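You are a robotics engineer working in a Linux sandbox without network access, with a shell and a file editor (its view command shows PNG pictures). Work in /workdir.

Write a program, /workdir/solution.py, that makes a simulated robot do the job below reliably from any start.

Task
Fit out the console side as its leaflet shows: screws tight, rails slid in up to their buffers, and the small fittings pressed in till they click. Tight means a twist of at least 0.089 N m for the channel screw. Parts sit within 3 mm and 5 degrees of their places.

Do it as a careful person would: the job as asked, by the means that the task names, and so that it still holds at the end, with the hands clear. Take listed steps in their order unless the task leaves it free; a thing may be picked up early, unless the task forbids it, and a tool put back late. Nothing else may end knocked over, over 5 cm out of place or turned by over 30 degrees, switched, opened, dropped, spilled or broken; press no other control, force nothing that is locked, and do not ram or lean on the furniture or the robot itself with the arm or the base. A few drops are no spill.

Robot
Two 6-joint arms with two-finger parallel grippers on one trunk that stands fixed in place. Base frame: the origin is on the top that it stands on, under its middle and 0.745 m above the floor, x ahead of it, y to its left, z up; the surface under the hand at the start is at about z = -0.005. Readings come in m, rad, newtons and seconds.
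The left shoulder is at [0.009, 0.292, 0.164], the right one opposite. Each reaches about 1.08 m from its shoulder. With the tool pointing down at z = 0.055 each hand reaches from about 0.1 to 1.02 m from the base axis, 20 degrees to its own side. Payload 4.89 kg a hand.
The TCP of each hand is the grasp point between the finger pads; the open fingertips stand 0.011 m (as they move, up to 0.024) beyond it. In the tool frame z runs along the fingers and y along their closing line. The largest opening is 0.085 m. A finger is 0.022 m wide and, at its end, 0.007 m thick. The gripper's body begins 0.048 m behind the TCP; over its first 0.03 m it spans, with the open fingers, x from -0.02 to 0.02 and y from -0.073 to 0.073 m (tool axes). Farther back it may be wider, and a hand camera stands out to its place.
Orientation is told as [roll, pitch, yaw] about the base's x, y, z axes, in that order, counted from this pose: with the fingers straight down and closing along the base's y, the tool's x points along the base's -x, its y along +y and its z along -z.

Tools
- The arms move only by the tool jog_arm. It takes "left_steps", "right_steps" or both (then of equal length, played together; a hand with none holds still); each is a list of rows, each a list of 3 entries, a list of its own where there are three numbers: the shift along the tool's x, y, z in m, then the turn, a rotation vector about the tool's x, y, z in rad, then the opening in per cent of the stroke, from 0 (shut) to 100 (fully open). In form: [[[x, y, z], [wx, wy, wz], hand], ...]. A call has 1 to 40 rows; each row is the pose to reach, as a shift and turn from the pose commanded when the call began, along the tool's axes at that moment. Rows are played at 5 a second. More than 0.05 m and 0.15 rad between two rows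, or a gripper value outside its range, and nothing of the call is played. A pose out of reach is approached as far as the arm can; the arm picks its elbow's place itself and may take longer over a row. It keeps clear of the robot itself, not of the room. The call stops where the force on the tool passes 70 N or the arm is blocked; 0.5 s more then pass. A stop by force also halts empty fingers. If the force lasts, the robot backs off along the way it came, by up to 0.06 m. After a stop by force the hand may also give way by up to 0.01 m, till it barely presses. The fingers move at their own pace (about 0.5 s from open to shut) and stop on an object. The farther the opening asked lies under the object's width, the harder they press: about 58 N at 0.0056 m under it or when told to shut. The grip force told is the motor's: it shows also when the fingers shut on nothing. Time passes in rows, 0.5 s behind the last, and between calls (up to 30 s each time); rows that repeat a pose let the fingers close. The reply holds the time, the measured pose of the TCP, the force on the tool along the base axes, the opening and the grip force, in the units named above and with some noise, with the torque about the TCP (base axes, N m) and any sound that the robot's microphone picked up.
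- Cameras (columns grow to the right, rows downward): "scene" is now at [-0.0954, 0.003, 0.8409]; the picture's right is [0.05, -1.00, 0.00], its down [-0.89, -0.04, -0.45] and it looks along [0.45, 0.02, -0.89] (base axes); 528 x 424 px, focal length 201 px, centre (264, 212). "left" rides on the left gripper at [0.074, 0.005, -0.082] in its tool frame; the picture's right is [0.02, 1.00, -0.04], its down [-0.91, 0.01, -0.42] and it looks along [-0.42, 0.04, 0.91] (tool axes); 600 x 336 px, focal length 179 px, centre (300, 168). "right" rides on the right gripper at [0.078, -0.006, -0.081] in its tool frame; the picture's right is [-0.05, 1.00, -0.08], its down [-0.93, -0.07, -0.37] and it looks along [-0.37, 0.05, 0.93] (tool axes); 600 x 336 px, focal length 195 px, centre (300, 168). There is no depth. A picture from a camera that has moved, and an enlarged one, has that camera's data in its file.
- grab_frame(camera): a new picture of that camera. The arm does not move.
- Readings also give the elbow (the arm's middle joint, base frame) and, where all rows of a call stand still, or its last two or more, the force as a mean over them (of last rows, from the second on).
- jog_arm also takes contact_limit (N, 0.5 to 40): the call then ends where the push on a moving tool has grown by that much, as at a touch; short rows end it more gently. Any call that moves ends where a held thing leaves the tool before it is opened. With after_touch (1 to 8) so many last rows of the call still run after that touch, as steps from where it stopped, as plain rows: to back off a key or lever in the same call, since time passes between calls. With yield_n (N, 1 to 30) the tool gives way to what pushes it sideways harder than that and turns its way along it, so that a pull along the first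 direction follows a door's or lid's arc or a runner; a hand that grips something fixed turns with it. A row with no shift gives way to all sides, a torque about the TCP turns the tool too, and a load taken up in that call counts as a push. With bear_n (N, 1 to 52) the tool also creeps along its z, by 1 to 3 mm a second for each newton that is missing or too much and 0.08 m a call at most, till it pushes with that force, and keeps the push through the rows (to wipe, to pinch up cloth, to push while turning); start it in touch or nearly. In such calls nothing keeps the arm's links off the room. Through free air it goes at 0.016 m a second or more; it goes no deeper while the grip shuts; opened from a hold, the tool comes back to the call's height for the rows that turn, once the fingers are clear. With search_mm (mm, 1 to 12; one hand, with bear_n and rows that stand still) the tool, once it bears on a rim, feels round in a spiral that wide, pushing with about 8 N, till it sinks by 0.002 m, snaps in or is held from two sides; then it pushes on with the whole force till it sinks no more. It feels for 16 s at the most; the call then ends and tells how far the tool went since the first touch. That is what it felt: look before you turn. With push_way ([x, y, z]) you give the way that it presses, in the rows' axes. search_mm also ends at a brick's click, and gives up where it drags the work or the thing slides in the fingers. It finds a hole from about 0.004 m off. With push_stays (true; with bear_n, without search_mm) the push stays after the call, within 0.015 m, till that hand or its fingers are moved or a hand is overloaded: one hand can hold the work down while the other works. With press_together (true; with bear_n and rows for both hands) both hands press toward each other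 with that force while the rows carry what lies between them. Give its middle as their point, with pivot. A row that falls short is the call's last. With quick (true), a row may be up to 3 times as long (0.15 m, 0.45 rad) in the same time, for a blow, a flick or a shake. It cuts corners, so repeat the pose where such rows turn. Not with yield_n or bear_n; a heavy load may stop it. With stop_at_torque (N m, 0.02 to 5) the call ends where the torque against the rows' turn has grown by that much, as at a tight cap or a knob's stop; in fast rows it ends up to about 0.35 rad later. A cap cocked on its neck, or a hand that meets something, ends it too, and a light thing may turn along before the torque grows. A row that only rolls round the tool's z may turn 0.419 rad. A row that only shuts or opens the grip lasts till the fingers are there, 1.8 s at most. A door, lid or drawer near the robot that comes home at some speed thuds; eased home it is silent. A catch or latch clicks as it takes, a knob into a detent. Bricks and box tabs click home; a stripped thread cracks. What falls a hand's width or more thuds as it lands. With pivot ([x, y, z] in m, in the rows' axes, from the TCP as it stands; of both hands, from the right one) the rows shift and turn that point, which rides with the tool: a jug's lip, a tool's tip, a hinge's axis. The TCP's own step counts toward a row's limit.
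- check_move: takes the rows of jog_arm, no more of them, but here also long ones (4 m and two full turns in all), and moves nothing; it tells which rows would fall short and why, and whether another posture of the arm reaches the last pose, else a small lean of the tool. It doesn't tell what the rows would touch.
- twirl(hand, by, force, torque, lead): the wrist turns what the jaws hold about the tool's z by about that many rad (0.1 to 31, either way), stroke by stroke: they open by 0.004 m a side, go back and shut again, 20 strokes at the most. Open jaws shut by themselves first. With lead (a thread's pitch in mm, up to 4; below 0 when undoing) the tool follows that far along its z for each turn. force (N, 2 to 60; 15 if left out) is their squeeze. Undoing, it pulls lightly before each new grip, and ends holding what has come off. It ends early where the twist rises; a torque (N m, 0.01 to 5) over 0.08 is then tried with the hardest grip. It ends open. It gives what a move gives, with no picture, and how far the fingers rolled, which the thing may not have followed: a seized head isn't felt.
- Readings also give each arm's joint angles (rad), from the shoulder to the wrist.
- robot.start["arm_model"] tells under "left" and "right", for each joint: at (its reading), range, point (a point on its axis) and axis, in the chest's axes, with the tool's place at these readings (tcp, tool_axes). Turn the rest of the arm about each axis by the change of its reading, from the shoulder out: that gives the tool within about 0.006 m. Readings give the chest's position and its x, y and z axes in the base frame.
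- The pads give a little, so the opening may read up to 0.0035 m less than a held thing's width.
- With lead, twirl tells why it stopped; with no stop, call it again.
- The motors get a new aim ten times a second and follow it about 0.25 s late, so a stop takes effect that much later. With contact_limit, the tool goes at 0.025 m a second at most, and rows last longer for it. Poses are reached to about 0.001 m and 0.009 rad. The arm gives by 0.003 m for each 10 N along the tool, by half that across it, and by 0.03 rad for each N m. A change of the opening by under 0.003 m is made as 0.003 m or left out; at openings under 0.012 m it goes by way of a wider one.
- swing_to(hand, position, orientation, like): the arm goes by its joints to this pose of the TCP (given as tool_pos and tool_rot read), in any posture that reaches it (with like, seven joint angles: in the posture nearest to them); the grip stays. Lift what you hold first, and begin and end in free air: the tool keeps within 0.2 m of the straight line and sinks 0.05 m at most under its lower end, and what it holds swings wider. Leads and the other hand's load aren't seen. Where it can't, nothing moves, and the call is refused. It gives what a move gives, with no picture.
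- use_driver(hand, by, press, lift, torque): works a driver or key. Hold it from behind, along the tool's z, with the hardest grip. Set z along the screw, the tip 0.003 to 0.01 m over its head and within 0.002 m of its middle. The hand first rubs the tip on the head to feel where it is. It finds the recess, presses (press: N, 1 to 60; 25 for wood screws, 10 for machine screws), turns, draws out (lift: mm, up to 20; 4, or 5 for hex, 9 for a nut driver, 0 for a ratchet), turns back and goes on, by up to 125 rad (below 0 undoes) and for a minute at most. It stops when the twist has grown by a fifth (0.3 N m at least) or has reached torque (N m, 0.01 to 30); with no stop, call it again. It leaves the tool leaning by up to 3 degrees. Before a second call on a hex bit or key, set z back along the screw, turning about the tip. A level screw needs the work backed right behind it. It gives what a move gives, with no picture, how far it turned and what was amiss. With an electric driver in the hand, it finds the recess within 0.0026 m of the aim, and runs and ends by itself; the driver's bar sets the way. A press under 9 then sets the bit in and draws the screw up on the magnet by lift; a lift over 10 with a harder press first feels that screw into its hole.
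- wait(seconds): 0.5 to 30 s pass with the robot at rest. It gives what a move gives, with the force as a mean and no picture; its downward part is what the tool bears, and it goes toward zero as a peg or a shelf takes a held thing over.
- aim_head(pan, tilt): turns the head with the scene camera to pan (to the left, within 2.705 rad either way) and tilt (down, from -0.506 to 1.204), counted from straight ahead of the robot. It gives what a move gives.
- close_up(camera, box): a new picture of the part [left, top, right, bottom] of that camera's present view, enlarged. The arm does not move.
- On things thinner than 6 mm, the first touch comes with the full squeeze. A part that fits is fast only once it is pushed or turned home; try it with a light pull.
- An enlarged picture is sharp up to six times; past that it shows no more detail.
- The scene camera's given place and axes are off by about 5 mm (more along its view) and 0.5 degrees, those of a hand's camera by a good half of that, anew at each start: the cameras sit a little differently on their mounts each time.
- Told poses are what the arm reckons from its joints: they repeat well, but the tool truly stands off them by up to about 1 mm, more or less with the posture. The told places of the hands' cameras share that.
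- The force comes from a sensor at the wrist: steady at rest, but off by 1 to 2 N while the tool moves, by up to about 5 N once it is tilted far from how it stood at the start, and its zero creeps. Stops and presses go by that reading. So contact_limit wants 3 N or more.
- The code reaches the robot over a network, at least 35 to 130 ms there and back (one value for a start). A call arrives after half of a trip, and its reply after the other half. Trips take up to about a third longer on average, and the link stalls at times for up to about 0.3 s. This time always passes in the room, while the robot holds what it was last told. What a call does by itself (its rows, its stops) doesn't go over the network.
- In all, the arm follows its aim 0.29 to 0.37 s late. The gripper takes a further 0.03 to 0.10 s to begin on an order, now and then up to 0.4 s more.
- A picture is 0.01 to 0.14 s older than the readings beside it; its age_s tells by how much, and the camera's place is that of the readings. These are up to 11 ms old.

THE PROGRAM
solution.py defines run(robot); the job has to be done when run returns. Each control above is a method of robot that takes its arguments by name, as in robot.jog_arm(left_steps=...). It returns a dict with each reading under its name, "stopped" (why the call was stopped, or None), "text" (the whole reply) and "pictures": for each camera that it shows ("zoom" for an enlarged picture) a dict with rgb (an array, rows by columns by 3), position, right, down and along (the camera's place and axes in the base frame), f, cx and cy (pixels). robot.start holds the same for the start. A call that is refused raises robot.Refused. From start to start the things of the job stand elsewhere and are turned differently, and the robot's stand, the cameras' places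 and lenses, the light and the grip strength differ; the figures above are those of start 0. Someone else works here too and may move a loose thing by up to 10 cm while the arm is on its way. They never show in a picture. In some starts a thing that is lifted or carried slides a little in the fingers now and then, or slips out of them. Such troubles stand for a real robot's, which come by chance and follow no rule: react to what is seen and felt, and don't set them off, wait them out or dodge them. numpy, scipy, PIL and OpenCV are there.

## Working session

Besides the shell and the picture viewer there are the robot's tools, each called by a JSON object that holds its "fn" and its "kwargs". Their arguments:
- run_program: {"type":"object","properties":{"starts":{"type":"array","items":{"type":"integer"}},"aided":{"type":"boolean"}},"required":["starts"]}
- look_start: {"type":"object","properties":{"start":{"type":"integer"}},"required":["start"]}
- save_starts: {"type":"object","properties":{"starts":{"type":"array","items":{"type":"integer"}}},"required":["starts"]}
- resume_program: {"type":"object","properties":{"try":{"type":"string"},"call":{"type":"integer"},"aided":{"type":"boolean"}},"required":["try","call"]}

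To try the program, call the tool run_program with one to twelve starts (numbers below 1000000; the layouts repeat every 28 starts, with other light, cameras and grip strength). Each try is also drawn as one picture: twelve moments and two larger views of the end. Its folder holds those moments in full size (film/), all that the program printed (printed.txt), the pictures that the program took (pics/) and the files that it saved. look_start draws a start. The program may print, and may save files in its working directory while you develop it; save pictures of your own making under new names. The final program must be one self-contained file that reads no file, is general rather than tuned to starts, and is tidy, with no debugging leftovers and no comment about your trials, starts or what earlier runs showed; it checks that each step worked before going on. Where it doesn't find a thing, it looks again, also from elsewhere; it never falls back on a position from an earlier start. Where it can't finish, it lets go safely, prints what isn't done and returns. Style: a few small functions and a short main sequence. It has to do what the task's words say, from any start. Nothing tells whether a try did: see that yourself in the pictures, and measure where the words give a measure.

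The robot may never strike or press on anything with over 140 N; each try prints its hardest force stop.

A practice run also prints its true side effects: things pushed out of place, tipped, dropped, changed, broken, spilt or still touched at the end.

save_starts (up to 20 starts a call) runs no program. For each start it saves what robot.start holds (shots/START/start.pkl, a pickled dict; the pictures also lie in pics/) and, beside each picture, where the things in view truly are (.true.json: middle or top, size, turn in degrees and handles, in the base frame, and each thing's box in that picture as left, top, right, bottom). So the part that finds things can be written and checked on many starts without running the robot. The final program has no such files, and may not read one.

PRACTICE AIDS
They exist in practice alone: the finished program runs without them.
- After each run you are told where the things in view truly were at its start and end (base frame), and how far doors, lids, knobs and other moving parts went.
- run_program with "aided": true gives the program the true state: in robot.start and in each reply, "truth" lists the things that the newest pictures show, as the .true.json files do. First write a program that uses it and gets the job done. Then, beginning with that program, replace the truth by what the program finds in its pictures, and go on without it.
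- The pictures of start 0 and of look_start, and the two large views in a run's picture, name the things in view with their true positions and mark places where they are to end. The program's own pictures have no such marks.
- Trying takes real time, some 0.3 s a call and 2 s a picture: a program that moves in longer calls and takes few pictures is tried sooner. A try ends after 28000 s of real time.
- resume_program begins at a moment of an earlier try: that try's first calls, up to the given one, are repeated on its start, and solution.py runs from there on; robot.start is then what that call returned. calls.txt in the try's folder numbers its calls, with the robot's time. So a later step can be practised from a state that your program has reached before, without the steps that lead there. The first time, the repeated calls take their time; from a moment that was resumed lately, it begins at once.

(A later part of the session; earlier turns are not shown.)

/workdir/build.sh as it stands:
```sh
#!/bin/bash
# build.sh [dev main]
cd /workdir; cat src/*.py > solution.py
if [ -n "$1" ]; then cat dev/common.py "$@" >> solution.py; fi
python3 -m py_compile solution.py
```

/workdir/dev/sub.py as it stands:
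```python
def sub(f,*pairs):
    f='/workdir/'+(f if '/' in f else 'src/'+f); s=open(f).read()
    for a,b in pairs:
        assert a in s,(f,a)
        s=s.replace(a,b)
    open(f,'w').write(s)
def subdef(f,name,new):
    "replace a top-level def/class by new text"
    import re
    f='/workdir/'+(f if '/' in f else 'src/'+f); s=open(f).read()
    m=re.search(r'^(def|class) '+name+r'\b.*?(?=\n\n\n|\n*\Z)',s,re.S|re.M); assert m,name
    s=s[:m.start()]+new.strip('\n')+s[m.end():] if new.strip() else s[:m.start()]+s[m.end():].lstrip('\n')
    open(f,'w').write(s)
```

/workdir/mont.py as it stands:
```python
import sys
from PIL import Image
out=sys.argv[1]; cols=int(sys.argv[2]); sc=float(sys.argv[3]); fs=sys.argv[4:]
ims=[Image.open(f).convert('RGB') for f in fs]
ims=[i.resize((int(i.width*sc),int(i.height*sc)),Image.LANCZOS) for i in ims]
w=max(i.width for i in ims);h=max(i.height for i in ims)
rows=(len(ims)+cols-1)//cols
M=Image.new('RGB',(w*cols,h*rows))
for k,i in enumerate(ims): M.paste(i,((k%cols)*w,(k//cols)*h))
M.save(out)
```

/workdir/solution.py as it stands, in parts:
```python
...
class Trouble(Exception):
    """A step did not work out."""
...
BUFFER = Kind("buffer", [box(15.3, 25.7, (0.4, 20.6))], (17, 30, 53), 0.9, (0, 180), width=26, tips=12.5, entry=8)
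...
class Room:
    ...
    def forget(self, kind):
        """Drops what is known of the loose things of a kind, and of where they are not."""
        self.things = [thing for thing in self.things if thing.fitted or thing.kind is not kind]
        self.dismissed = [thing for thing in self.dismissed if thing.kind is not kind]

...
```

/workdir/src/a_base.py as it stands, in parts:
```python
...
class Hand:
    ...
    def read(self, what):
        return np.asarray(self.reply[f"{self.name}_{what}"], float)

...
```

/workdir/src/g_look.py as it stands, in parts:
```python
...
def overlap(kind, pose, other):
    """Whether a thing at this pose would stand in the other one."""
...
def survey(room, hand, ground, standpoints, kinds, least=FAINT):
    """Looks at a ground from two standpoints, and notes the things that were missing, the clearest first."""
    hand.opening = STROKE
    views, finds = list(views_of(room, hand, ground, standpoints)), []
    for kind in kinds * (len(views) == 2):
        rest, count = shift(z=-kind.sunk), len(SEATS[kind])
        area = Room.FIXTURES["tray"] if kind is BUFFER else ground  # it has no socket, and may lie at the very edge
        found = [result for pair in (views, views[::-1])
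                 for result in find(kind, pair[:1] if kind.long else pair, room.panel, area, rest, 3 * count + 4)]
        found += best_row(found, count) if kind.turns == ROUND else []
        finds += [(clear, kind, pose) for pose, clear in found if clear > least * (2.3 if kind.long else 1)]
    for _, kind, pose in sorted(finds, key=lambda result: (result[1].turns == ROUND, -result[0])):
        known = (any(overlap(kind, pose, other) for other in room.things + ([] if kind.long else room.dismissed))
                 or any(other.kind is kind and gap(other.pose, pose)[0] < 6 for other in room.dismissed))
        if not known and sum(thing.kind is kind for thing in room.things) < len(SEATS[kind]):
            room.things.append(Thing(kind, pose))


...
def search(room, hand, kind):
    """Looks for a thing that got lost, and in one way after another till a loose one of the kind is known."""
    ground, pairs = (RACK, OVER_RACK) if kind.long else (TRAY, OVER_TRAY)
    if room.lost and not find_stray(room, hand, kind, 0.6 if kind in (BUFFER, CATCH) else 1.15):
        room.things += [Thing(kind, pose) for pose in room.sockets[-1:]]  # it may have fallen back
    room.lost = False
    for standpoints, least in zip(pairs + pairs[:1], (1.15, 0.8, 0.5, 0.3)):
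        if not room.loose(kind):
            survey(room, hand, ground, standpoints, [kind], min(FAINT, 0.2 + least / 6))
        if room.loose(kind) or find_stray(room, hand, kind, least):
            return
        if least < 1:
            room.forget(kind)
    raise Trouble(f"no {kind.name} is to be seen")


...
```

```bash
cd /workdir && cat src/h_fit.py; grep -n "def forget" -A12 src/f_room.py
```

```text
# ---------------------------------------------------------------- fitting the parts

def bring(room, hand, pose):
    """Carries the load to a pose in free air, checking just above it how it sits in the fingers."""
    room.travel(hand, shift(z=25 if hand.load.kind.long else 10) @ hand.with_load_at(pose), step=25)
    check_load(hand)
    if hand.jog(hand.with_load_at(pose), contact_limit=10, step=4):
        raise Trouble(f"the {hand.load.kind.name} meets something on its way")


def height_over(hand, seat, x=0.0):
    return apply(inv(seat) @ hand.load_pose, (x, 0, 0))[2]


def inspect(room, hand, kind, seat, slack):
    """Backs off from a part just put in, and makes sure that it is within the slack of its seat: if in doubt, from more sides."""
    hand.back_off()
    frame, views = seat if kind.long else shift(*seat[:3, 3]) @ turn(z=heading(hand.pose)), []
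    for yaws, least, share in ((None, PLAIN, 0.8), ((-45, 0, -90), PLAIN, 0.8), ((45, -135, 90), FAINT, 1)):
        if yaws:
            room.face(hand, seat[:3, 3], 200, (30, 20, 40), yaws)
        views.append(room.look(hand, apply(seat, kind.corners), 15))
        spread = (4, 4, 5, 0, 2, 3) if kind.long else (1.5, 1.5, 4, 0, 0, 0) if yaws else (0, 0.6, 10, 0, 0, 0)
        pose, clear = refit(kind, views, seat, frame, np.multiply(spread, 0.15), spread)
        if clear > least and abs(apply(inv(seat) @ pose, kind.corners) - kind.corners).max() < share * slack:
            return
    raise Trouble(f"the {kind.name} is not in its place")


def lay_channel(room, hand, seat):
    """Sets the front peg in its hole, then swings the rear one into its own."""
    peg = shift(PEG_X[1] - SEATS[CHANNEL][0][0, 3])
    bring(room, hand, seat @ peg @ shift(z=CHANNEL.entry + 2) @ turn(y=1) @ inv(peg))
    hand.jog(shift(z=-CHANNEL.entry - 2) @ hand.aim, contact_limit=5, step=1.5)
    if height_over(hand, seat, peg[0, 3]) > CHANNEL.entry - 2:
        hand.feel_for_hole(4)
    for yaw in (0, 1, -1, 0):
        hand.jog(hand.with_load_at(seat @ peg @ turn(0, -0.3, yaw) @ inv(peg)))
    release(hand)
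    inspect(room, hand, CHANNEL, seat, 2.7)


def is_caught(hand):
    """Whether the load holds against a light pull."""
    start = hand.aim
    hand.jog(shift(z=3.5) @ start, step=1, rows=3)
    caught = hand.read("contact_force")[2] < -3.5
    hand.jog(start, step=1.5)
    return caught


def start_in_hole(room, hand, seat):
    """Lowers the load till it has entered its seat, feeling for the hole if need be."""
    kind = hand.load.kind

    def entered(depth):
        return hand.clicked or height_over(hand, seat) < kind.entry - depth

    for reach in (3, 5, 7):
        bring(room, hand, seat @ shift(z=kind.entry + 4))
        hand.clicked = False
        hand.jog(hand.with_load_at(seat @ shift(z=-3)), contact_limit=5, step=1.5)
        if kind is CATCH:  # a free search would drag the rail along
            for radius in (1.2, 1 + reach / 3):
                if not entered(1.7):
                    hand.rub(8, radius)
            found = entered(1.7)
        else:
            found = entered(5) or hand.feel_for_hole(reach) or entered(3)
        astray = (hand.load_pose - seat)[:2, 3]
        if found and norm(astray) > 3:
            hand.bear(4, shift(*-0.8 * astray) @ hand.aim, step=1.5, rows=2)
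        if found or kind is SCREW and (entered(1.5) or is_caught(hand)):
            return
        hand.lift(kind.entry + 5, step=5)
    raise Trouble(f"the {kind.name} does not go into its hole")


def set_screw(room, hand, seat):
    start_in_hole(room, hand, seat)
    release(hand)
    inspect(room, hand, SCREW, seat, 4)


def fingertips_at(room, hand, path):
    """Poses of the shut hand, as upright as may be, with its tips at the points of the path."""
    for lean, toward, yaw in itertools.product((0, 12, 24, 36), (0, 90, 180), (0, 180)):
        slant = turn(z=toward) @ turn(y=lean) @ turn(z=yaw - toward) @ shift(z=tip_reach(0)) @ DOWN
        tools = [pose @ shift(z=lean / 5) @ slant for pose in path]
        if all(room.spare(hand, tool, 0) > 0 for tool in tools) and hand.reaches(shift(z=40) @ tools[0], *tools):
            return tools
    raise Trouble("the fingertips do not get there")


def press_home(room, hand, kind, seat):
    """Presses on a fitting with the fingertips, rubbing round a little if it sticks."""
    top = seat @ (shift(4, 0, 9) if kind is CATCH else shift(z=kind.bounds[1][2]))
    above, home = fingertips_at(room, hand, [top @ shift(z=kind.entry + 4), top])
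    hand.opening = 0
    hand.move(shift(z=25) @ above, rows=4)
    hand.move(above)
    if hand.jog(shift(z=-2) @ home, contact_limit=6, step=2):
        hand.press(10, 20, 30, 40, 52)
        for radius in (1.2, 2.0):
            if not hand.clicked:
                hand.rub(50, radius)
        if kind is DOWEL:  # it may click a little short of the hole's bottom
            hand.bear(45, hand.aim, rows=5)


def press_in(room, hand, seat):
    """Starts a fitting in its seat and presses it in till it clicks."""
    kind = hand.load.kind
    start_in_hole(room, hand, seat)
    hand.press(10, 20)
    release(hand)
    hand.back_off()
    if not hand.clicked:
        press_home(room, hand, kind, seat)
        hand.lift(25)
    if not hand.clicked:
        raise Trouble(f"the {kind.name} does not click in")


def rail_lag(room, hand, seat):
    """Looks how far a rail stands short of its buffer. One that does not show there may still be where it was let go."""
    room.face(hand, apply(seat, (-40, 0, 0)), 200)
    view = room.look(hand, apply(seat, RAIL.corners))
    pose, clear = refit(RAIL, [view], seat, seat, (2, 1, 0, 0, 0, 0), (20, 2, 0, 0, 0, 0))
    return -apply(inv(seat), pose[:3, 3])[0] if clear > PLAIN else RAIL_LET_GO


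def push_rail(room, hand, seat, lag):
    """Pushes a rail that is at most so far behind its seat up to the buffer."""
    tail = seat @ shift(RAIL.bounds[0][0] - 11, 0, 2)
    for force in (10, 20, 35):
        hand.grip(0)
        first, last = fingertips_at(room, hand, [tail @ shift(-lag - 15), tail @ shift(-2)])
        room.travel(hand, shift(z=35) @ first, level=60)
        hand.move(first, step=10)
        hand.jog(seat @ shift(12) @ inv(seat) @ last, contact_limit=force, step=5)
        hand.move(seat @ shift(-12) @ inv(seat) @ hand.aim)
        hand.back_off()
        lag = rail_lag(room, hand, seat)
        if lag < 1.5:
            return
    raise Trouble("the rail does not reach its buffer")


def slide_rail(room, hand, seat):
    """Threads a rail into its channel's open end, and pushes it on by its tail."""
    mouth, inside = way_in(RAIL, seat)
    for y, z in ((0, 0), (-1.5, 0), (1.5, 0), (0, -1), (0, 1.5)):
        start = mouth @ shift(0, y, z)
        bring(room, hand, start)
        if not hand.jog(hand.with_load_at(start @ shift(25)), hand.with_load_at(inside), contact_limit=10, step=5):
            break
        hand.move(hand.with_load_at(start), step=10)
    else:
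        raise Trouble("the rail jams in the channel")
    release(hand)
    hand.lift(35)
    push_rail(room, hand, seat, RAIL_LET_GO)


def reseat_rails(room, hand, slack):
    """Pushes on a rail that has come off its buffer by more than the slack."""
    for seat in hand.panel @ SEATS[RAIL]:
        lag = rail_lag(room, hand, seat)
        if lag > slack:
            push_rail(room, hand, seat, lag)


def clear_hand(room, hand):
    """Takes what the hand still holds back to where it lay. Fingers that have lost their load open low over the panel."""
    hand.settle()
    hand.aim = hand.pose
    if hand.load and hand.width > 3:
        set_down(room, hand, hand.load.home)
    elif hand.load:
        hand.load = None
        room.travel(hand, shift(*apply(room.panel, (120, 0, 70))) @ hand.neutral, level=100)
        hand.grip(STROKE)
    else:
        hand.back_off()


METHODS = {CHANNEL: lay_channel, SCREW: set_screw, RAIL: slide_rail}


def fit_part(room, hand, kind, seat, attempts=6, seconds=2000):
    """Fetches a part and fits it in the seat, with fresh attempts where something goes wrong."""
    deadline = hand.reply["time"] + seconds
    for attempt in range(attempts):
        try:
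            if attempt:
                clear_hand(room, hand)
            goal = fetch(room, hand, kind, seat)
            METHODS.get(kind, press_in)(room, hand, goal)
            break
        except Trouble:
            if attempt + 1 == attempts or hand.reply["time"] > deadline:
                raise
    room.things.append(Thing(kind, goal, fitted=True))
    room.lost = False
82:    def forget(self, kind):
83-        """Drops what is known of the loose things of a kind, and of where they are not."""
84-        self.things = [thing for thing in self.things if thing.fitted or thing.kind is not kind]
85-        self.dismissed = [thing for thing in self.dismissed if thing.kind is not kind]
86-
87-    def look(self, hand, points, margin=12):
88-        view = hand.look(points, margin)
89-        view.screens += [planes_of(box(*np.transpose(self.FIXTURES[name]))) @ inv(self.panel)
90-                         for name in ("jig", "panel", "tray")]
91-        view.screens += [planes_of(box(*np.transpose(solid))) @ inv(thing.pose) for thing in self.things
92-                         if thing.fitted and thing.kind is CHANNEL for solid in CHANNEL.boxes]
93-        return view
94-
```

```bash
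cd /workdir && P=runs/064_start20/pics; python mont.py /tmp/m.png 3 0.55 $P/364_zoom.png $P/367_zoom.png $P/410_zoom.png $P/414_zoom.png $P/417_zoom.png $P/420_zoom.png $P/423_zoom.png $P/457_zoom.png $P/460_zoom.png; python -c "
from PIL import Image; print(Image.open('/tmp/m.png').size)"; sed -n 1,86p src/f_room.py
```

```text
(990, 552)


# ---------------------------------------------------------------- the arms in the room

COLUMNS = [(*SHOULDER[:2], (60, 100, 240, 300), (92, 65, 65, -100)),  # x, y, levels and radii of an arm's foot
           (30, 285, (60, 110, 620, 700), (-50, 60, 60, -100))]  # and of its upper arm when parked


def arm_shape(side, tool, opening):
    """The arm and its hand as balls (x, y, z, radius), and the spare to the ends of its reach in mm."""
    base, axis = SHOULDER * (1, side, 1), tool[:3, 2]
    wrist = tool[:3, 3] - 242 * axis
    radius = norm((wrist - base)[:2])
    pan = np.arctan2(*(wrist - base)[1::-1]) + side * np.arcsin(134 / max(radius, 134))
    out, left = np.array([np.cos(pan), np.sin(pan), 0]), np.array([-np.sin(pan), np.cos(pan), 0])
    inward, back = -side * left, np.cross(left, axis)
    back /= norm(back)
    forearm_end = wrist + 100 * back - 127 * inward
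    span = complex((forearm_end - base) @ out, forearm_end[2] - base[2])
    lift = np.angle(span) + np.arccos(min((425 ** 2 - 392 ** 2 + abs(span) ** 2) / (850 * abs(span)), 1))
    elbow = base + 425 * (np.cos(lift) * out + (0, 0, np.sin(lift))) + 7 * inward
    arm = [(*elbow, 48), (*elbow + 20 * inward, 65), (*forearm_end - (0, 0, 50), 45), (*wrist + 50 * back, 50)]
    arm += [(*forearm_end + way * inward, 52) for way in (-20, 30, 80, 127)]
    arm += [(*forearm_end + share * (elbow - forearm_end), 48) for share in (0.15, 0.3, 0.45)]
    half, tip = opening / 2, tip_reach(opening)
    finger = [(x, half + 3, tip - z, 3.5) for x in (-7.5, 0, 7.5) for z in (3.5, 12, 20, 28)]
    finger += [(x, half + 3, tip - 1, 1) for x in (-10, 10)]
    finger += [(x, half + y, tip - z, 6) for x in (-4, 4) for y, z in ((7, 12), (7.5, 19), (8, 26))]
    finger += [(x, y, tip - z, 7) for x in (-13, 13) for y, z in ((half + 6, 44), (half + 15, 44), (0.6 * half + 10, 60))]
    finger += [(0, half + 9, tip - 38, 13), (0, half + 16, tip - 53, 16), (0, 0.6 * half + 36, tip - 70, 17),
               (0, 0.2 * half + 52, tip - 85, 18), (0, 35, -90, 25)]
    hand = np.array([(x, way * y, z, r) for x, y, z, r in finger for way in (1, -1)]
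                    + [(0, 0, z, 47) for z in (-100, -140, -190, -242)] + [(84, 0, -92, 32), (50, 0, -120, 30)])
    roll = np.degrees(np.arccos(np.clip(back @ tool[:3, 0], -1, 1)))
    balls = np.vstack([arm, np.c_[apply(tool, hand[:, :3]), hand[:, 3]]])
    off_other = [norm(balls[:, :2] - (x, -side * y), axis=1) - balls[:, 3] - np.interp(balls[:, 2], levels, radii)
                 for x, y, levels, radii in COLUMNS]
    return balls, min(800 - abs(span), radius - 190, 168 - roll, np.min(off_other))


@dataclasses.dataclass(eq=False)
class Thing:
    kind: Kind
    pose: np.ndarray
    fitted: bool = False
    margin: float = 0.0  # to be kept round it
    stray: bool = False  # it has fallen, or was put aside
    jumps: int = 0  # how often it was not where the last look had it


class Room:
    """The workplace round the panel, and the things seen in it."""

    FIXTURES = {"bench": ((-2000, -2000, -500), (2000, 2000, -PANEL_TOP)),
                "side wall": ((600, -2000, -500), (2000, 2000, 2000)),
                "back wall": ((-2000, 430, -500), (2000, 2000, 2000)),
                "jig": ((-167, -137, -500), (167, 137, -18)),
                "near stops": ((-167, -137, -500), (167, -76, -8)),
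                "far stops": ((-167, 76, -500), (167, 137, -8)),
                "panel": ((-150, -120, -500), (150, 120, 0)),
                "tray": ((195, -139, -500), (435, 40, TRAY_TOP))}

    def __init__(self, panel, head_error=np.eye(4)):
        self.panel, self.things = panel, []
        self.head_error = head_error  # from where the head camera has a thing to where it is
        self.dismissed = []  # things that are no longer there, or were not at a closer look
        self.misses = []  # grasps that did not get their thing
        self.sockets = []  # the poses from which things were drawn in the present step
        self.lost = False  # a thing has got out of sight
        self.lookouts = []  # poses of the left hand, each with its view as the present step began

    def loose(self, kind):
        return [thing for thing in self.things if thing.kind is kind and not thing.fitted]

    def dismiss(self, thing):
        self.things.remove(thing)
        if thing.stray:
            self.lost = True
        else:
            self.dismissed.append(thing)

    def forget(self, kind):
        """Drops what is known of the loose things of a kind, and of where they are not."""
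        self.things = [thing for thing in self.things if thing.fitted or thing.kind is not kind]
        self.dismissed = [thing for thing in self.dismissed if thing.kind is not kind]
```

View /tmp/m.png

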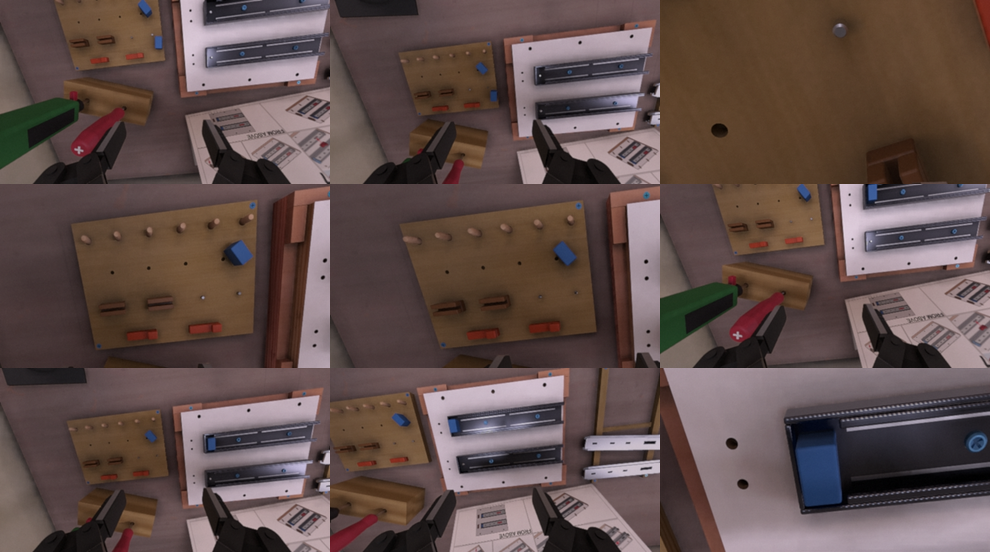

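```bash
cd /workdir; for r in 21 22 23 24 25 26 27 300 301 302 303; do echo -n "$r: "; grep -n "wait" runs/064_start$r/calls.txt | awk '{printf "%s(%s) ", $1,$2} END {print ""}'; done; cat src/c_parts.py | sed -n 1,140p; cat dev/log.py
```

```text
21: 6:6(10.6) 9:9(14.5) 12:12(17.8) 15:15(20.6) 18:18(23.5) 21:21(26.5) 24:24(29.8) 27:27(33.6) 36:36(47.5) 39:39(51.4) 42:42(54.6) 45:45(57.5) 48:48(60.3) 51:51(63.5) 54:54(66.7) 57:57(70.6) 892:892(1326.6) 893:893(1327.7) 
22: 6:6(11.0) 9:9(14.8) 12:12(18.0) 15:15(20.8) 18:18(23.7) 21:21(26.7) 24:24(29.9) 27:27(33.7) 36:36(47.5) 39:39(51.5) 42:42(54.8) 45:45(57.6) 48:48(60.4) 51:51(63.4) 54:54(66.6) 57:57(70.5) 239:239(233.8) 1012:1012(1433.2) 1013:1013(1434.3) 
23: 6:6(10.8) 9:9(14.8) 12:12(18.2) 15:15(21.3) 18:18(24.3) 21:21(27.4) 24:24(30.8) 27:27(34.8) 36:36(49.0) 39:39(53.0) 42:42(56.4) 45:45(59.4) 48:48(62.4) 51:51(65.6) 54:54(69.0) 57:57(73.0) 830:830(1304.8) 831:831(1305.9) 
24: 6:6(11.6) 9:9(15.6) 12:12(19.1) 15:15(22.1) 18:18(25.1) 21:21(28.2) 24:24(31.6) 27:27(35.6) 36:36(49.6) 39:39(53.5) 42:42(56.9) 45:45(59.9) 48:48(62.8) 51:51(66.0) 54:54(69.4) 57:57(73.3) 795:795(1242.4) 846:846(1325.3) 847:847(1326.4) 
25: 6:6(10.6) 9:9(14.5) 12:12(17.9) 15:15(20.9) 18:18(23.8) 21:21(26.9) 24:24(30.2) 27:27(34.1) 36:36(48.0) 39:39(52.0) 42:42(55.3) 45:45(58.3) 48:48(61.1) 51:51(64.3) 54:54(67.8) 57:57(71.7) 842:842(1306.2) 843:843(1307.3) 
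26: 6:6(10.8) 9:9(14.6) 12:12(17.9) 15:15(20.7) 18:18(23.5) 21:21(26.6) 24:24(29.8) 27:27(33.6) 36:36(47.6) 39:39(51.5) 42:42(54.8) 45:45(57.6) 48:48(60.4) 51:51(63.5) 54:54(66.7) 57:57(70.5) 140:140(166.8) 574:574(865.0) 1066:1066(1642.1) 1067:1067(1643.2) 
27: 6:6(11.4) 9:9(15.6) 12:12(19.1) 15:15(22.2) 18:18(25.2) 21:21(28.6) 24:24(32.1) 27:27(36.2) 36:36(50.9) 39:39(55.0) 42:42(58.5) 45:45(61.6) 48:48(64.7) 51:51(68.0) 54:54(71.5) 57:57(75.7) 174:174(184.7) 965:965(1430.2) 966:966(1431.3) 
300: 6:6(10.6) 9:9(14.4) 12:12(17.7) 15:15(20.6) 18:18(23.6) 21:21(26.6) 24:24(29.9) 27:27(33.8) 36:36(47.5) 39:39(51.4) 42:42(54.7) 45:45(57.6) 48:48(60.4) 51:51(63.5) 54:54(66.8) 57:57(70.7) 816:816(1238.8) 817:817(1239.9) 
301: 6:6(10.8) 9:9(14.7) 12:12(18.0) 15:15(20.9) 18:18(24.0) 21:21(27.1) 24:24(30.3) 27:27(34.4) 36:36(48.4) 39:39(52.3) 42:42(55.6) 45:45(58.4) 48:48(61.3) 51:51(64.4) 54:54(67.6) 57:57(71.8) 874:874(1282.1) 875:875(1283.1) 
302: 6:6(10.6) 9:9(14.5) 12:12(17.9) 15:15(20.8) 18:18(23.7) 21:21(26.8) 24:24(30.1) 27:27(34.0) 36:36(48.4) 39:39(52.4) 42:42(55.7) 45:45(58.6) 48:48(61.5) 51:51(64.7) 54:54(68.0) 57:57(71.9) 414:414(639.1) 883:883(1344.5) 884:884(1345.5) 
303: 6:6(10.2) 9:9(13.9) 12:12(17.2) 15:15(20.0) 18:18(22.8) 21:21(25.7) 24:24(28.9) 27:27(32.7) 36:36(46.1) 39:39(49.9) 42:42(53.1) 45:45(55.8) 48:48(58.6) 51:51(61.6) 54:54(64.8) 57:57(68.6) 799:799(1202.4) 800:800(1203.4) 


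# ---------------------------------------------------------------- the things and their places

def box(x, y, z):
    """The corners of a box. Each side is a span, or a length centred on zero."""
    return np.array(list(itertools.product(*(s if np.ndim(s) else (-s / 2, s / 2) for s in (x, y, z)))), float)


def rod(diameter, z, x=0.0):
    rim = diameter / 2 * np.exp(2j * np.pi * np.arange(16) / 16)
    return np.array([(x + p.real, p.imag, level) for p in rim for level in z])


def planes_of(solid):
    return np.unique(ConvexHull(solid).equations.round(6), axis=0)


def edge_points(solid):
    """Points along the edges of a convex solid, each with the direction of its edge."""
    planes = planes_of(solid)
    on_plane = abs(solid @ planes[:, :3].T + planes[:, 3]) < 1e-3
    points = []
    for a, b in itertools.combinations(range(len(solid)), 2):
        if (on_plane[a] & on_plane[b]).sum() >= 2:
            edge = solid[b] - solid[a]
            count = max(1, round(min(norm(edge) / 1.2, 2 * np.sqrt(norm(edge)))))
            points += [(solid[a] + edge * (k + 0.5) / count, edge / norm(edge)) for k in range(count)]
    return points


@dataclasses.dataclass(eq=False)
class Kind:
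    """A kind of thing, made of convex solids. Its frame has z up and x along it; the fingers close along y."""
    name: str
    solids: list
    tint: tuple  # its shares of red, green and blue under white light, in per cent; None where it mirrors
    plain: float  # the clearness of its edges in plain view
    turns: tuple = (0,)  # the turns about z that leave it as it is
    width: float = 0.0  # between the fingers
    tips: float = 0.0  # the level of the fingertips
    spots: tuple = (0,)  # where along x it may be held, the best first
    entry: float = 0.0  # how far it goes into its seat
    sunk: float = 0.0  # how far its origin lies under the top of the tray
    slack: float = 6.0  # how far its tint may be off, at the least
    shade: float = 999.0  # the brightness that it stays under
    leans: tuple = (0, 10, -10, 20, -20, 30, -30, 38, -38, 45, -45)  # of the tool that holds it

    def __post_init__(self):
        corners = np.vstack(self.solids)
        self.bounds = corners.min(0), corners.max(0)
        self.corners = corners[ConvexHull(corners).vertices]
        self.middle = np.mean(self.bounds, axis=0)
        self.size = norm(np.ptp(corners, axis=0))
        self.end_for_end = shift(*self.middle) @ turn(y=180) @ shift(*-self.middle)
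        self.long = np.ptp(corners[:, 0]) > 100
        self.boxes = [(solid.min(0), solid.max(0)) for solid in self.solids if np.ptp(solid[:, 2]) > 0.3]
        self.planes = [planes_of(solid) for solid in self.solids]
        self.marks = [k for k, solid in enumerate(self.solids) if np.ptp(solid[:, 2]) < 0.3]
        edges = np.array([point for solid in self.solids for point in edge_points(solid)])
        self.outline = np.vstack([edges[::6, 0], np.linspace(0, self.middle, 10)])  # to keep clear when carried
        crosswise = abs(edges[:, 1, np.ptp(corners, axis=0).argmax()]) < 0.9
        self.edges = np.repeat(edges, 1 + 2 * crosswise * (np.ptp(corners, axis=0).max() > 100), axis=0)


def both_sides(*solids):
    return [solid * (1, side, 1) for solid in solids for side in (1, -1)]


ROUND = tuple(range(0, 360, 15))
CHANNEL = Kind("channel", [box(250, 45, (0, 2.5)), box((122.5, 125), 45, (0, 13.5)), rod(4.6, (2.5, 10), 113),
                           rod(5, (2.4, 2.6), -70), rod(5, (2.4, 2.6), 45),
                           *both_sides(box(250, (20, 22.5), (0, 13.5)), box((-125, 103), (16, 22.5), (11, 13.5)),
                                       box((-110, -9), (10.5, 13), (2.4, 2.6)), box((0, 101), (10.5, 13), (2.4, 2.6)))],
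               (30, 32, 38), 0.3, width=45, tips=3, spots=(10, 30, 50, 70, 85, 100, -20), entry=6)
RAIL = Kind("rail", [box(228, 27, (7.5, 12.3)), box((-114, -111.5), 20, (12.3, 26)), box((-65, -35), 7.5, (12.2, 12.4)),
                     *(box((x - 5.5, x + 5.5), 4.2, (12.2, 12.4)) for x in (-94, 6, 46, 91)),
                     np.vstack([box((-114, 102), 38, (0, 7.5)), box((113, 114), 30, (2, 5.5))[4:]])],
            (32, 33, 35), 0.45, width=38, tips=1, spots=(-15, -35, -55, 5))
SCREW = Kind("screw", [rod(8.8, (12.2, 15.7)), rod(4.6, (0.3, 6)), rod(4.6, (6, 12.2)), rod(5.6, (15.6, 15.8))],
             (20, 33, 47), 0.33, ROUND, width=9, tips=10, entry=2.5, sunk=6)
BUFFER = Kind("buffer", [box(15.3, 25.7, (0.4, 20.6))], (17, 30, 53), 0.9, (0, 180), width=26, tips=12.5, entry=8)
CATCH = Kind("catch", [box(42.8, 11.7, (0.6, 8.6)), box((-21.4, -9.4), 11.7, (8.6, 13.2)), box(29, 6.8, (-3.8, 0.6))],
             (63, 21, 16), 0.9, width=12, tips=2, spots=(0, -6, 6), entry=4)
CLIP = Kind("clip", [box(33.6, 15.8, (0.2, 8.5)), *both_sides(box(33.6, (2.1, 7.9), (8.5, 17.8))),
                     rod(4.6, (-7.5, 0.2), -10), rod(4.6, (-7.5, 0.2), 10)],
            (47, 31, 22), 0.45, (0, 180), width=16, tips=6, entry=8, slack=7.5, shade=95)
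DOWEL = Kind("dowel", [np.vstack([rod(7.9, (12, z)), rod(6.2, (end,))]) for z, end in ((1, 0), (29, 30))],
             (43, 34, 23), 0.38, ROUND, width=8, tips=18, entry=12, sunk=12, slack=8.5)
DRIVER = Kind("driver", [np.vstack([box(x, y, (112, 219.5)) for x, y in ((40.4, 22), (38, 31), (31, 38), (22, 40.4))]),
                         box(11, 2.6, (221.4, 221.6)), box(2.6, 11, (221.4, 221.6))],
              (23, 49, 28), 0.5, (0, 90, 180, 270), width=42, tips=173, entry=64, leans=(0,))
BIT = Kind("bit", [rod(6.3, (22, 70)), rod(5.6, (7, 22)), np.vstack([rod(5.6, (7,)), rod(2, (0,))])], None, 0.17, ROUND)
STAND = Kind("tool stand", [box((-137.5, 52.5), 70, (-6, 64)), rod(28, (80, 190), -85), rod(11, (63.9, 64.1))], (45, 34, 21), 0.3)
LEAFLET = Kind("leaflet", [box(420, (0, 2), (0, 297))], (36, 34, 30), 0.4)

TRAY_TOP, RACK_TOP = 16 - PANEL_TOP, 9 - PANEL_TOP
CHANNEL_FLOOR = 2.5
SEATS = {
    CHANNEL: [shift(-21, y) for y in LANES],
    SCREW: [shift(x, y) for y in LANES for x in SCREW_X],
    BUFFER: [shift(92, y, CHANNEL_FLOOR) for y in LANES],
    RAIL: [shift(-30, y, CHANNEL_FLOOR) for y in LANES],
    CATCH: [shift(-80, y, CHANNEL_FLOOR + 12) for y in LANES],
    CLIP: [shift(CLIP_X, y) @ turn(z=90) for y in LANES],
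    DOWEL: [shift(x, y, -DOWEL.entry) for x, y in DOWEL_HOLES],
}
# ---- logging wrappers (development only)
import sys as _sys, traceback as _tb
TN={CHANNEL:('runner channel',3.75),RAIL:('runner rail',13),SCREW:('channel screw',8),BUFFER:('runner buffer',10.5),CATCH:('release catch',5),CLIP:('panel clip',5),DOWEL:('fluted dowel',15),DRIVER:('electric cross screwdriver',153),BIT:('electric cross screwdriver',153)}
_L=[]; _D=[]; _S={}
import time as _time; _t0=_time.time()
def log(*a): _L.append('#%d '%_S['r'].n+' '.join(str(x) for x in a))
def note(*a): log('!!',*a); print('#%d'%_S['r'].n,*a)
def _r(v,n=1): return '['+' '.join('%.*f'%(n,x) for x in v)+']'
def _truth(kind,P):
    T=[(shift(*1000*np.array(t['centre']))@turn(z=t['yaw']-90*(kind is CLIP)),t['tilt']) for t in _S['r'].now if kind in TN and t['name']==TN[kind][0]]
    if not T: return ''
    Q,t=min(T,key=lambda t:gap(t[0],P)[0]); e=to_six(inv(P@shift(z=TN[kind][1]))@Q)
    return 'true'+_r(e[[0,1,2,5]] if kind.turns!=ROUND else e[:3])+'t%d'%t
_refit=refit
def refit(kind,views,guess,frame,*spread):
    P,q=_refit(kind,views,guess,frame,*spread); who=_sys._getframe(1).f_code.co_name.replace('<genexpr>','spot')
    log(' ',who,kind.name,'%.2f'%q,_r(to_six(inv(guess)@P)),_truth(kind,P))
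    _D.append(dict(tag=who,n=_S['r'].n,kind=kind.name,v=[dict(pack(v),rgb=cv2.imencode('.png',np.clip(v.rgb,0,255).astype(np.uint8))[1],screens=v.screens) for v in views],guess=guess,frame=frame,spread=spread,P=P,q=q,T=_S['r'].now,L=_S['left'].pose,R=_S['right'].pose))
    return P,q
_find=find
def find(kind,views,panel,grounds,rest,count):
    F=_find(kind,views,panel,grounds,rest,count); log(' find',kind.name,*['%.2f'%q+_r(apply(inv(panel),P[:3,3])[:2],0) for P,q in sorted(F,key=lambda r:-r[1])[:9] if q>.3])
    _D.append(dict(tag='find',n=_S['r'].n,kind=kind.name,v=[dict(pack(view),rgb=cv2.imencode('.png',np.clip(view.rgb,0,255).astype(np.uint8))[1],screens=view.screens) for view in views],PN=panel,grounds=grounds,rest=rest,count=count,F=F,T=_S['r'].now))
    return F
_hi=Hand.__init__
def _hinit(s,robot,name): _hi(s,robot,name); _S[name]=s
Hand.__init__=_hinit
def _ljog(s,*poses,**kw):
    r=_jog(s,*poses,**kw); x=extra(s.reply).replace('the force on the tool changed by as much as was asked; the commanded pose now lies on the row\'s line, as far along as the tool got','touch')
    o={k:v for k,v in kw.items() if k in('bear_n','search_mm','contact_limit')}
    if x or o: log('   jog',s.name[0],_r(apply(inv(s.panel if s.panel is not None else np.eye(4)),(s.load_pose if s.load else s.pose)[:3,3])),'F',_r(s.read('contact_force'),0),'w%.1f'%s.width,*['%s=%s'%(k[:4],v) for k,v in o.items()],x[:260])
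    if r and 'as much as' not in r and 'search_mm' not in kw or 'leant' in x or 'thud' in x: note('STOP',x[:120])
    return r
Hand.jog=_ljog
_ti=Trouble.__init__
def _tinit(s,*a): _ti(s,*a); note('TROUBLE',str(a[0])[:100])
Trouble.__init__=_tinit
def _wrap(name,f):
    g=globals()[name]
    def w(*a,**k):
        r=g(*a,**k); f(r,*a,**k); return r
    globals()[name]=w
def _p(P):
    P=inv(_S['left'].panel)@P; return _r([*P[:3,3],np.degrees(np.arccos(np.clip(P[2,2],-1,1))),np.degrees(np.arctan2(P[1,2],P[0,2])) if abs(P[2,2])<.999 else heading(P)],0)
_wrap('plan_grasp',lambda r,room,hand,kind,*a:note('no plan',kind.name) if not r[0] else log('PLAN',kind.name,'at',_p(r[0].pose),'tool',_p(r[0].pose@r[0].hold@DOWN),'c%.0f w%.0f'%(r[0].cost,r[0].width),'goal',_p(r[1]),'tool',_p(r[1]@r[0].hold@DOWN)))
def _ap(r,room,kind,views,point):
    log('LOCATE',kind.name,'%.2f'%r[1],*([] if r[0] is None else [_p(r[0]),_truth(kind,r[0])])); keep('any',*views,what=kind.name,point=point,P=r[0],q=r[1]); _snap(room)
_wrap('any_pose',_ap)
_wrap('shows_hole',lambda r,*a:log('hole',r))
_wrap('changes',lambda r,room,*a:log('CHANGES',*['%.1f'%s+_r(six(inv(room.panel)@p)[[0,1,2]],0) for p,s in r[:3]]))
_wrap('take',lambda r,room,hand,g:r or note('not taken',g.thing.kind.name,'w%.1f'%hand.width,g.thing in room.things))
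_wrap('calibrate',lambda r,hand,panel:(log('cal',hand.name,_r(six(hand.panel)),_r(to_six(inv(panel)@hand.panel)),hand.white),_D.append(dict(tag='cal',hand=hand.name,PN=hand.panel,c=hand.correction,m=hand.mount,white=hand.white))))
_wrap('find_driver',lambda r,room,*a:log('bench',*[t.kind.name+_r(six(t.pose)[[0,1,5]],0) for t in room.things]))
_wrap('height_over',lambda r,*a:log('   height %.1f'%r))
_run=run
def run(robot):
    robot=_S['r']=Spy(robot); ud=robot._r.use_driver
    def use_driver(**k):
        robot.n+=1; r=ud(**k); log('   driver',extra(r)[:300],r['right_ft_torque']); return r
    robot.use_driver=use_driver
    try: (globals().get('trial') or _run)(robot)
    except Exception: note(_tb.format_exc()[-500:])
    finally:
        open('log.txt','w').write('\n'.join(_L)+'\n'); _pk.dump(_D,open('D.pkl','wb')); print('calls',robot.n,'cpu %.0f real %.0f'%(_time.process_time(),_time.time()-_t0))
def _snap(room):
    _S['room']=room
    _D.append(dict(tag='snap',n=_S['r'].n,kind='',things=[(t.kind.name,t.pose.round(4).tolist(),t.fitted,t.margin) for t in room.things],load={h:_S[h].load and (_S[h].load.kind.name,_S[h].load.pose.round(5).tolist()) for h in('left','right')}))
_fp=fit_part
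def fit_part(room,hand,kind,seat): _snap(room); log('PART',kind.name); return _fp(room,hand,kind,seat)
_ts=tighten_screws
def tighten_screws(room,*a): _snap(room); log('PART driver'); return _ts(room,*a)
def restore(robot):
    K={k.name:k for k in list(SEATS)+[DRIVER,STAND,LEAFLET]}; H=[]
    for n in('left','right'):
        r=robot.wait(seconds=.5); r['pictures']=robot.grab_frame(camera=n)['pictures']; robot.start=r; h=Hand(robot,n); H.append(h)
        h.opening=min(85,h.width) if h.read('finger_force')<5 else 0
        h.panel,h.correction,h.mount,h.white=[np.array(x) for x in STATE[n]]
    room=Room(H[0].panel)
    def ortho(p): p=np.array(p); p[:3,:3]=Rotation.from_matrix(p[:3,:3]).as_matrix(); return p
    room.things=[Thing(K[k],ortho(p),f,m) for k,p,f,m in STATE['things']]
    return room,*H
def keep(tag,*vs,**k): _D.append(dict(tag=tag,n=_S['r'].n,kind='',v=[dict(pack(v),rgb=cv2.imencode('.png',np.clip(v.rgb,0,255).astype(np.uint8))[1],screens=v.screens) for v in vs],T=_S['r'].now,**k))
def _tp(): return [_r(to_six(inv(_S['left'].panel)@shift(*1000*np.array(t['centre'])))[:2]) for t in _S['r'].now if t['name']=='console side']
_wrap('follow_panel',lambda r,room,hand,*o:log('FOLLOW',_r(six(hand.panel)[[0,1,5]]),'true',*_tp()))
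TN[STAND]=('tool block',29)
_note=note
def note(*a):
    _S['notes']=_S.get('notes',0)+1
    (_note if _S['notes']<8 else lambda *a:log('!!',*a))(*a)
```

```bash
cd /workdir && cat > /tmp/mv.py <<'E'
import pickle,glob,numpy as np,collections
# which kinds are ever seen displaced while still off the panel (no grip before)?
import re
c=collections.Counter()
for f in sorted(glob.glob('runs/0[4-6]*_start*/log.txt')):
    L=open(f).read().split('\n'); seen=set()
    for i,l in enumerate(L):
        m=re.search(r' spot (\w+) ([\d.]+) \[.*?\] true\[([-\d. ]+)\]t(\d+)',l)
        if m and i+1<len(L) and 'not taken' in L[i+1]:
            e=np.array(m.group(3).split(),float); d=np.hypot(*e[:2])
            if 8<d<110 and m.group(1) not in seen and m.group(1)!='dowel':
                seen.add(m.group(1)); print(f.split('/')[1],l[:110]); c[m.group(1)]+=1
print(c)
E
python /tmp/mv.py | tail -50
```

```text
042_start7 #103   spot channel 0.01 [0.0 0.1 0.0 0.0 0.0 0.0] true[-6.0 -84.1 -3.1 -8.3]t16
046_start32 #518   spot clip 0.32 [7.0 -6.4 0.0 0.0 0.0 -1.2] true[-6.6 6.5 -0.2 0.9]t0
049_start6 #588   spot buffer 0.59 [-3.3 0.3 0.0 0.0 0.0 0.2] true[12.5 -0.5 -14.9 -179.8]t180
053_start15 #313   spot screw 0.51 [-4.2 -0.9 4.9 -1.7 0.0 -1.5] true[9.3 5.6 -64.8]t2
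055_start60 #402   spot buffer 0.00 [3.3 -0.5 0.0 0.0 0.0 0.5] true[38.3 16.8 0.3 -8.0]t0
056_start66 #134   spot channel 0.07 [0.1 0.2 -0.0 0.0 0.0 0.2] true[-4.0 -69.3 0.2 173.7]t0
056_start73 #604   spot clip 0.03 [-1.2 0.7 0.0 0.0 0.0 0.8] true[87.5 42.2 -0.5 39.3]t0
057_start69 #147   spot channel 0.04 [-0.1 -0.1 0.0 0.0 0.0 -0.0] true[-5.9 -52.9 -0.1 -178.7]t0
057_start75 #140   spot channel 0.01 [0.1 -0.4 0.0 0.0 0.0 -0.1] true[-0.9 -50.3 -0.0 179.2]t0
057_start96 #575   spot clip 0.30 [1.2 1.4 0.0 0.0 0.0 -1.2] true[-20.6 9.0 0.4 -85.6]t0
060_start84 #368   spot buffer 0.00 [4.0 1.4 0.0 0.0 0.0 0.8] true[-54.5 -40.3 0.1 -65.8]t0
060_start95 #444   spot buffer 0.00 [0.4 2.3 0.0 0.0 0.0 -0.6] true[-28.2 -58.1 -0.3 85.1]t0
063_start101 #147   spot channel 0.02 [0.0 -0.1 0.0 0.0 0.0 0.1] true[-14.8 -48.9 -0.3 174.1]t0
Counter({'channel': 5, 'buffer': 4, 'clip': 3, 'screw': 1})
```

```bash
cd /workdir && python - <<'E'
exec(open('dev/sub.py').read())
sub('src/g_look.py',("""        known = (any(overlap(kind, pose, other) for other in room.things + ([] if kind.long else room.dismissed))
""","""        in_socket = not (kind.long or kind is BUFFER)  # the others may have been put where something else was
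        known = (any(overlap(kind, pose, other) for other in room.things + room.dismissed * in_socket)
"""),
("""            room.forget(kind)
    raise Trouble(f"no {kind.name} is to be seen")""","""            room.forget(kind)
    room.dismissed = []  # so that a fresh search passes over no place
    raise Trouble(f"no {kind.name} is to be seen")"""))
sub('src/h_fit.py',("""        except Trouble:
            if attempt + 1 == attempts or hand.reply["time"] > deadline:
                raise
""","""        except Trouble as trouble:
            if attempt + 1 == attempts or hand.reply["time"] > deadline:
                raise
            print(f"Trying again, as {trouble}.")
"""))
E
grep -n "Trouble(" src/*.py | sed 's/.*Trouble(//' ; ./build.sh dev/log.py && python -c "import ast;ast.parse(open('solution.py').read());print('ok')"
```

```text
Exception):
f"the {self.name} arm was {self.reply['stopped']}")
f"the {self.name} arm does not get to its aim")
f"the {self.load.kind.name} has slipped")
"the console side is not to be seen")
f"the {hand.name} camera does not make out the panel's holes")
f"the {hand.name} arm has no free way")
"the leaflet is not to be seen")
"the driver is not to be seen")
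f"no {kind.name} is to be seen")
f"the {kind.name} cannot be lifted")
f"the {kind.name} cannot be gripped")
f"the {hand.load.kind.name} meets something on its way")
f"the {kind.name} is not in its place")
f"the {kind.name} does not go into its hole")
"the fingertips do not get there")
f"the {kind.name} does not click in")
"the rail does not reach its buffer")
"the rail jams in the channel")
"the driver cannot be gripped")
"a screw does not get tight")
"the driver does not go back into its stand")
ok
```

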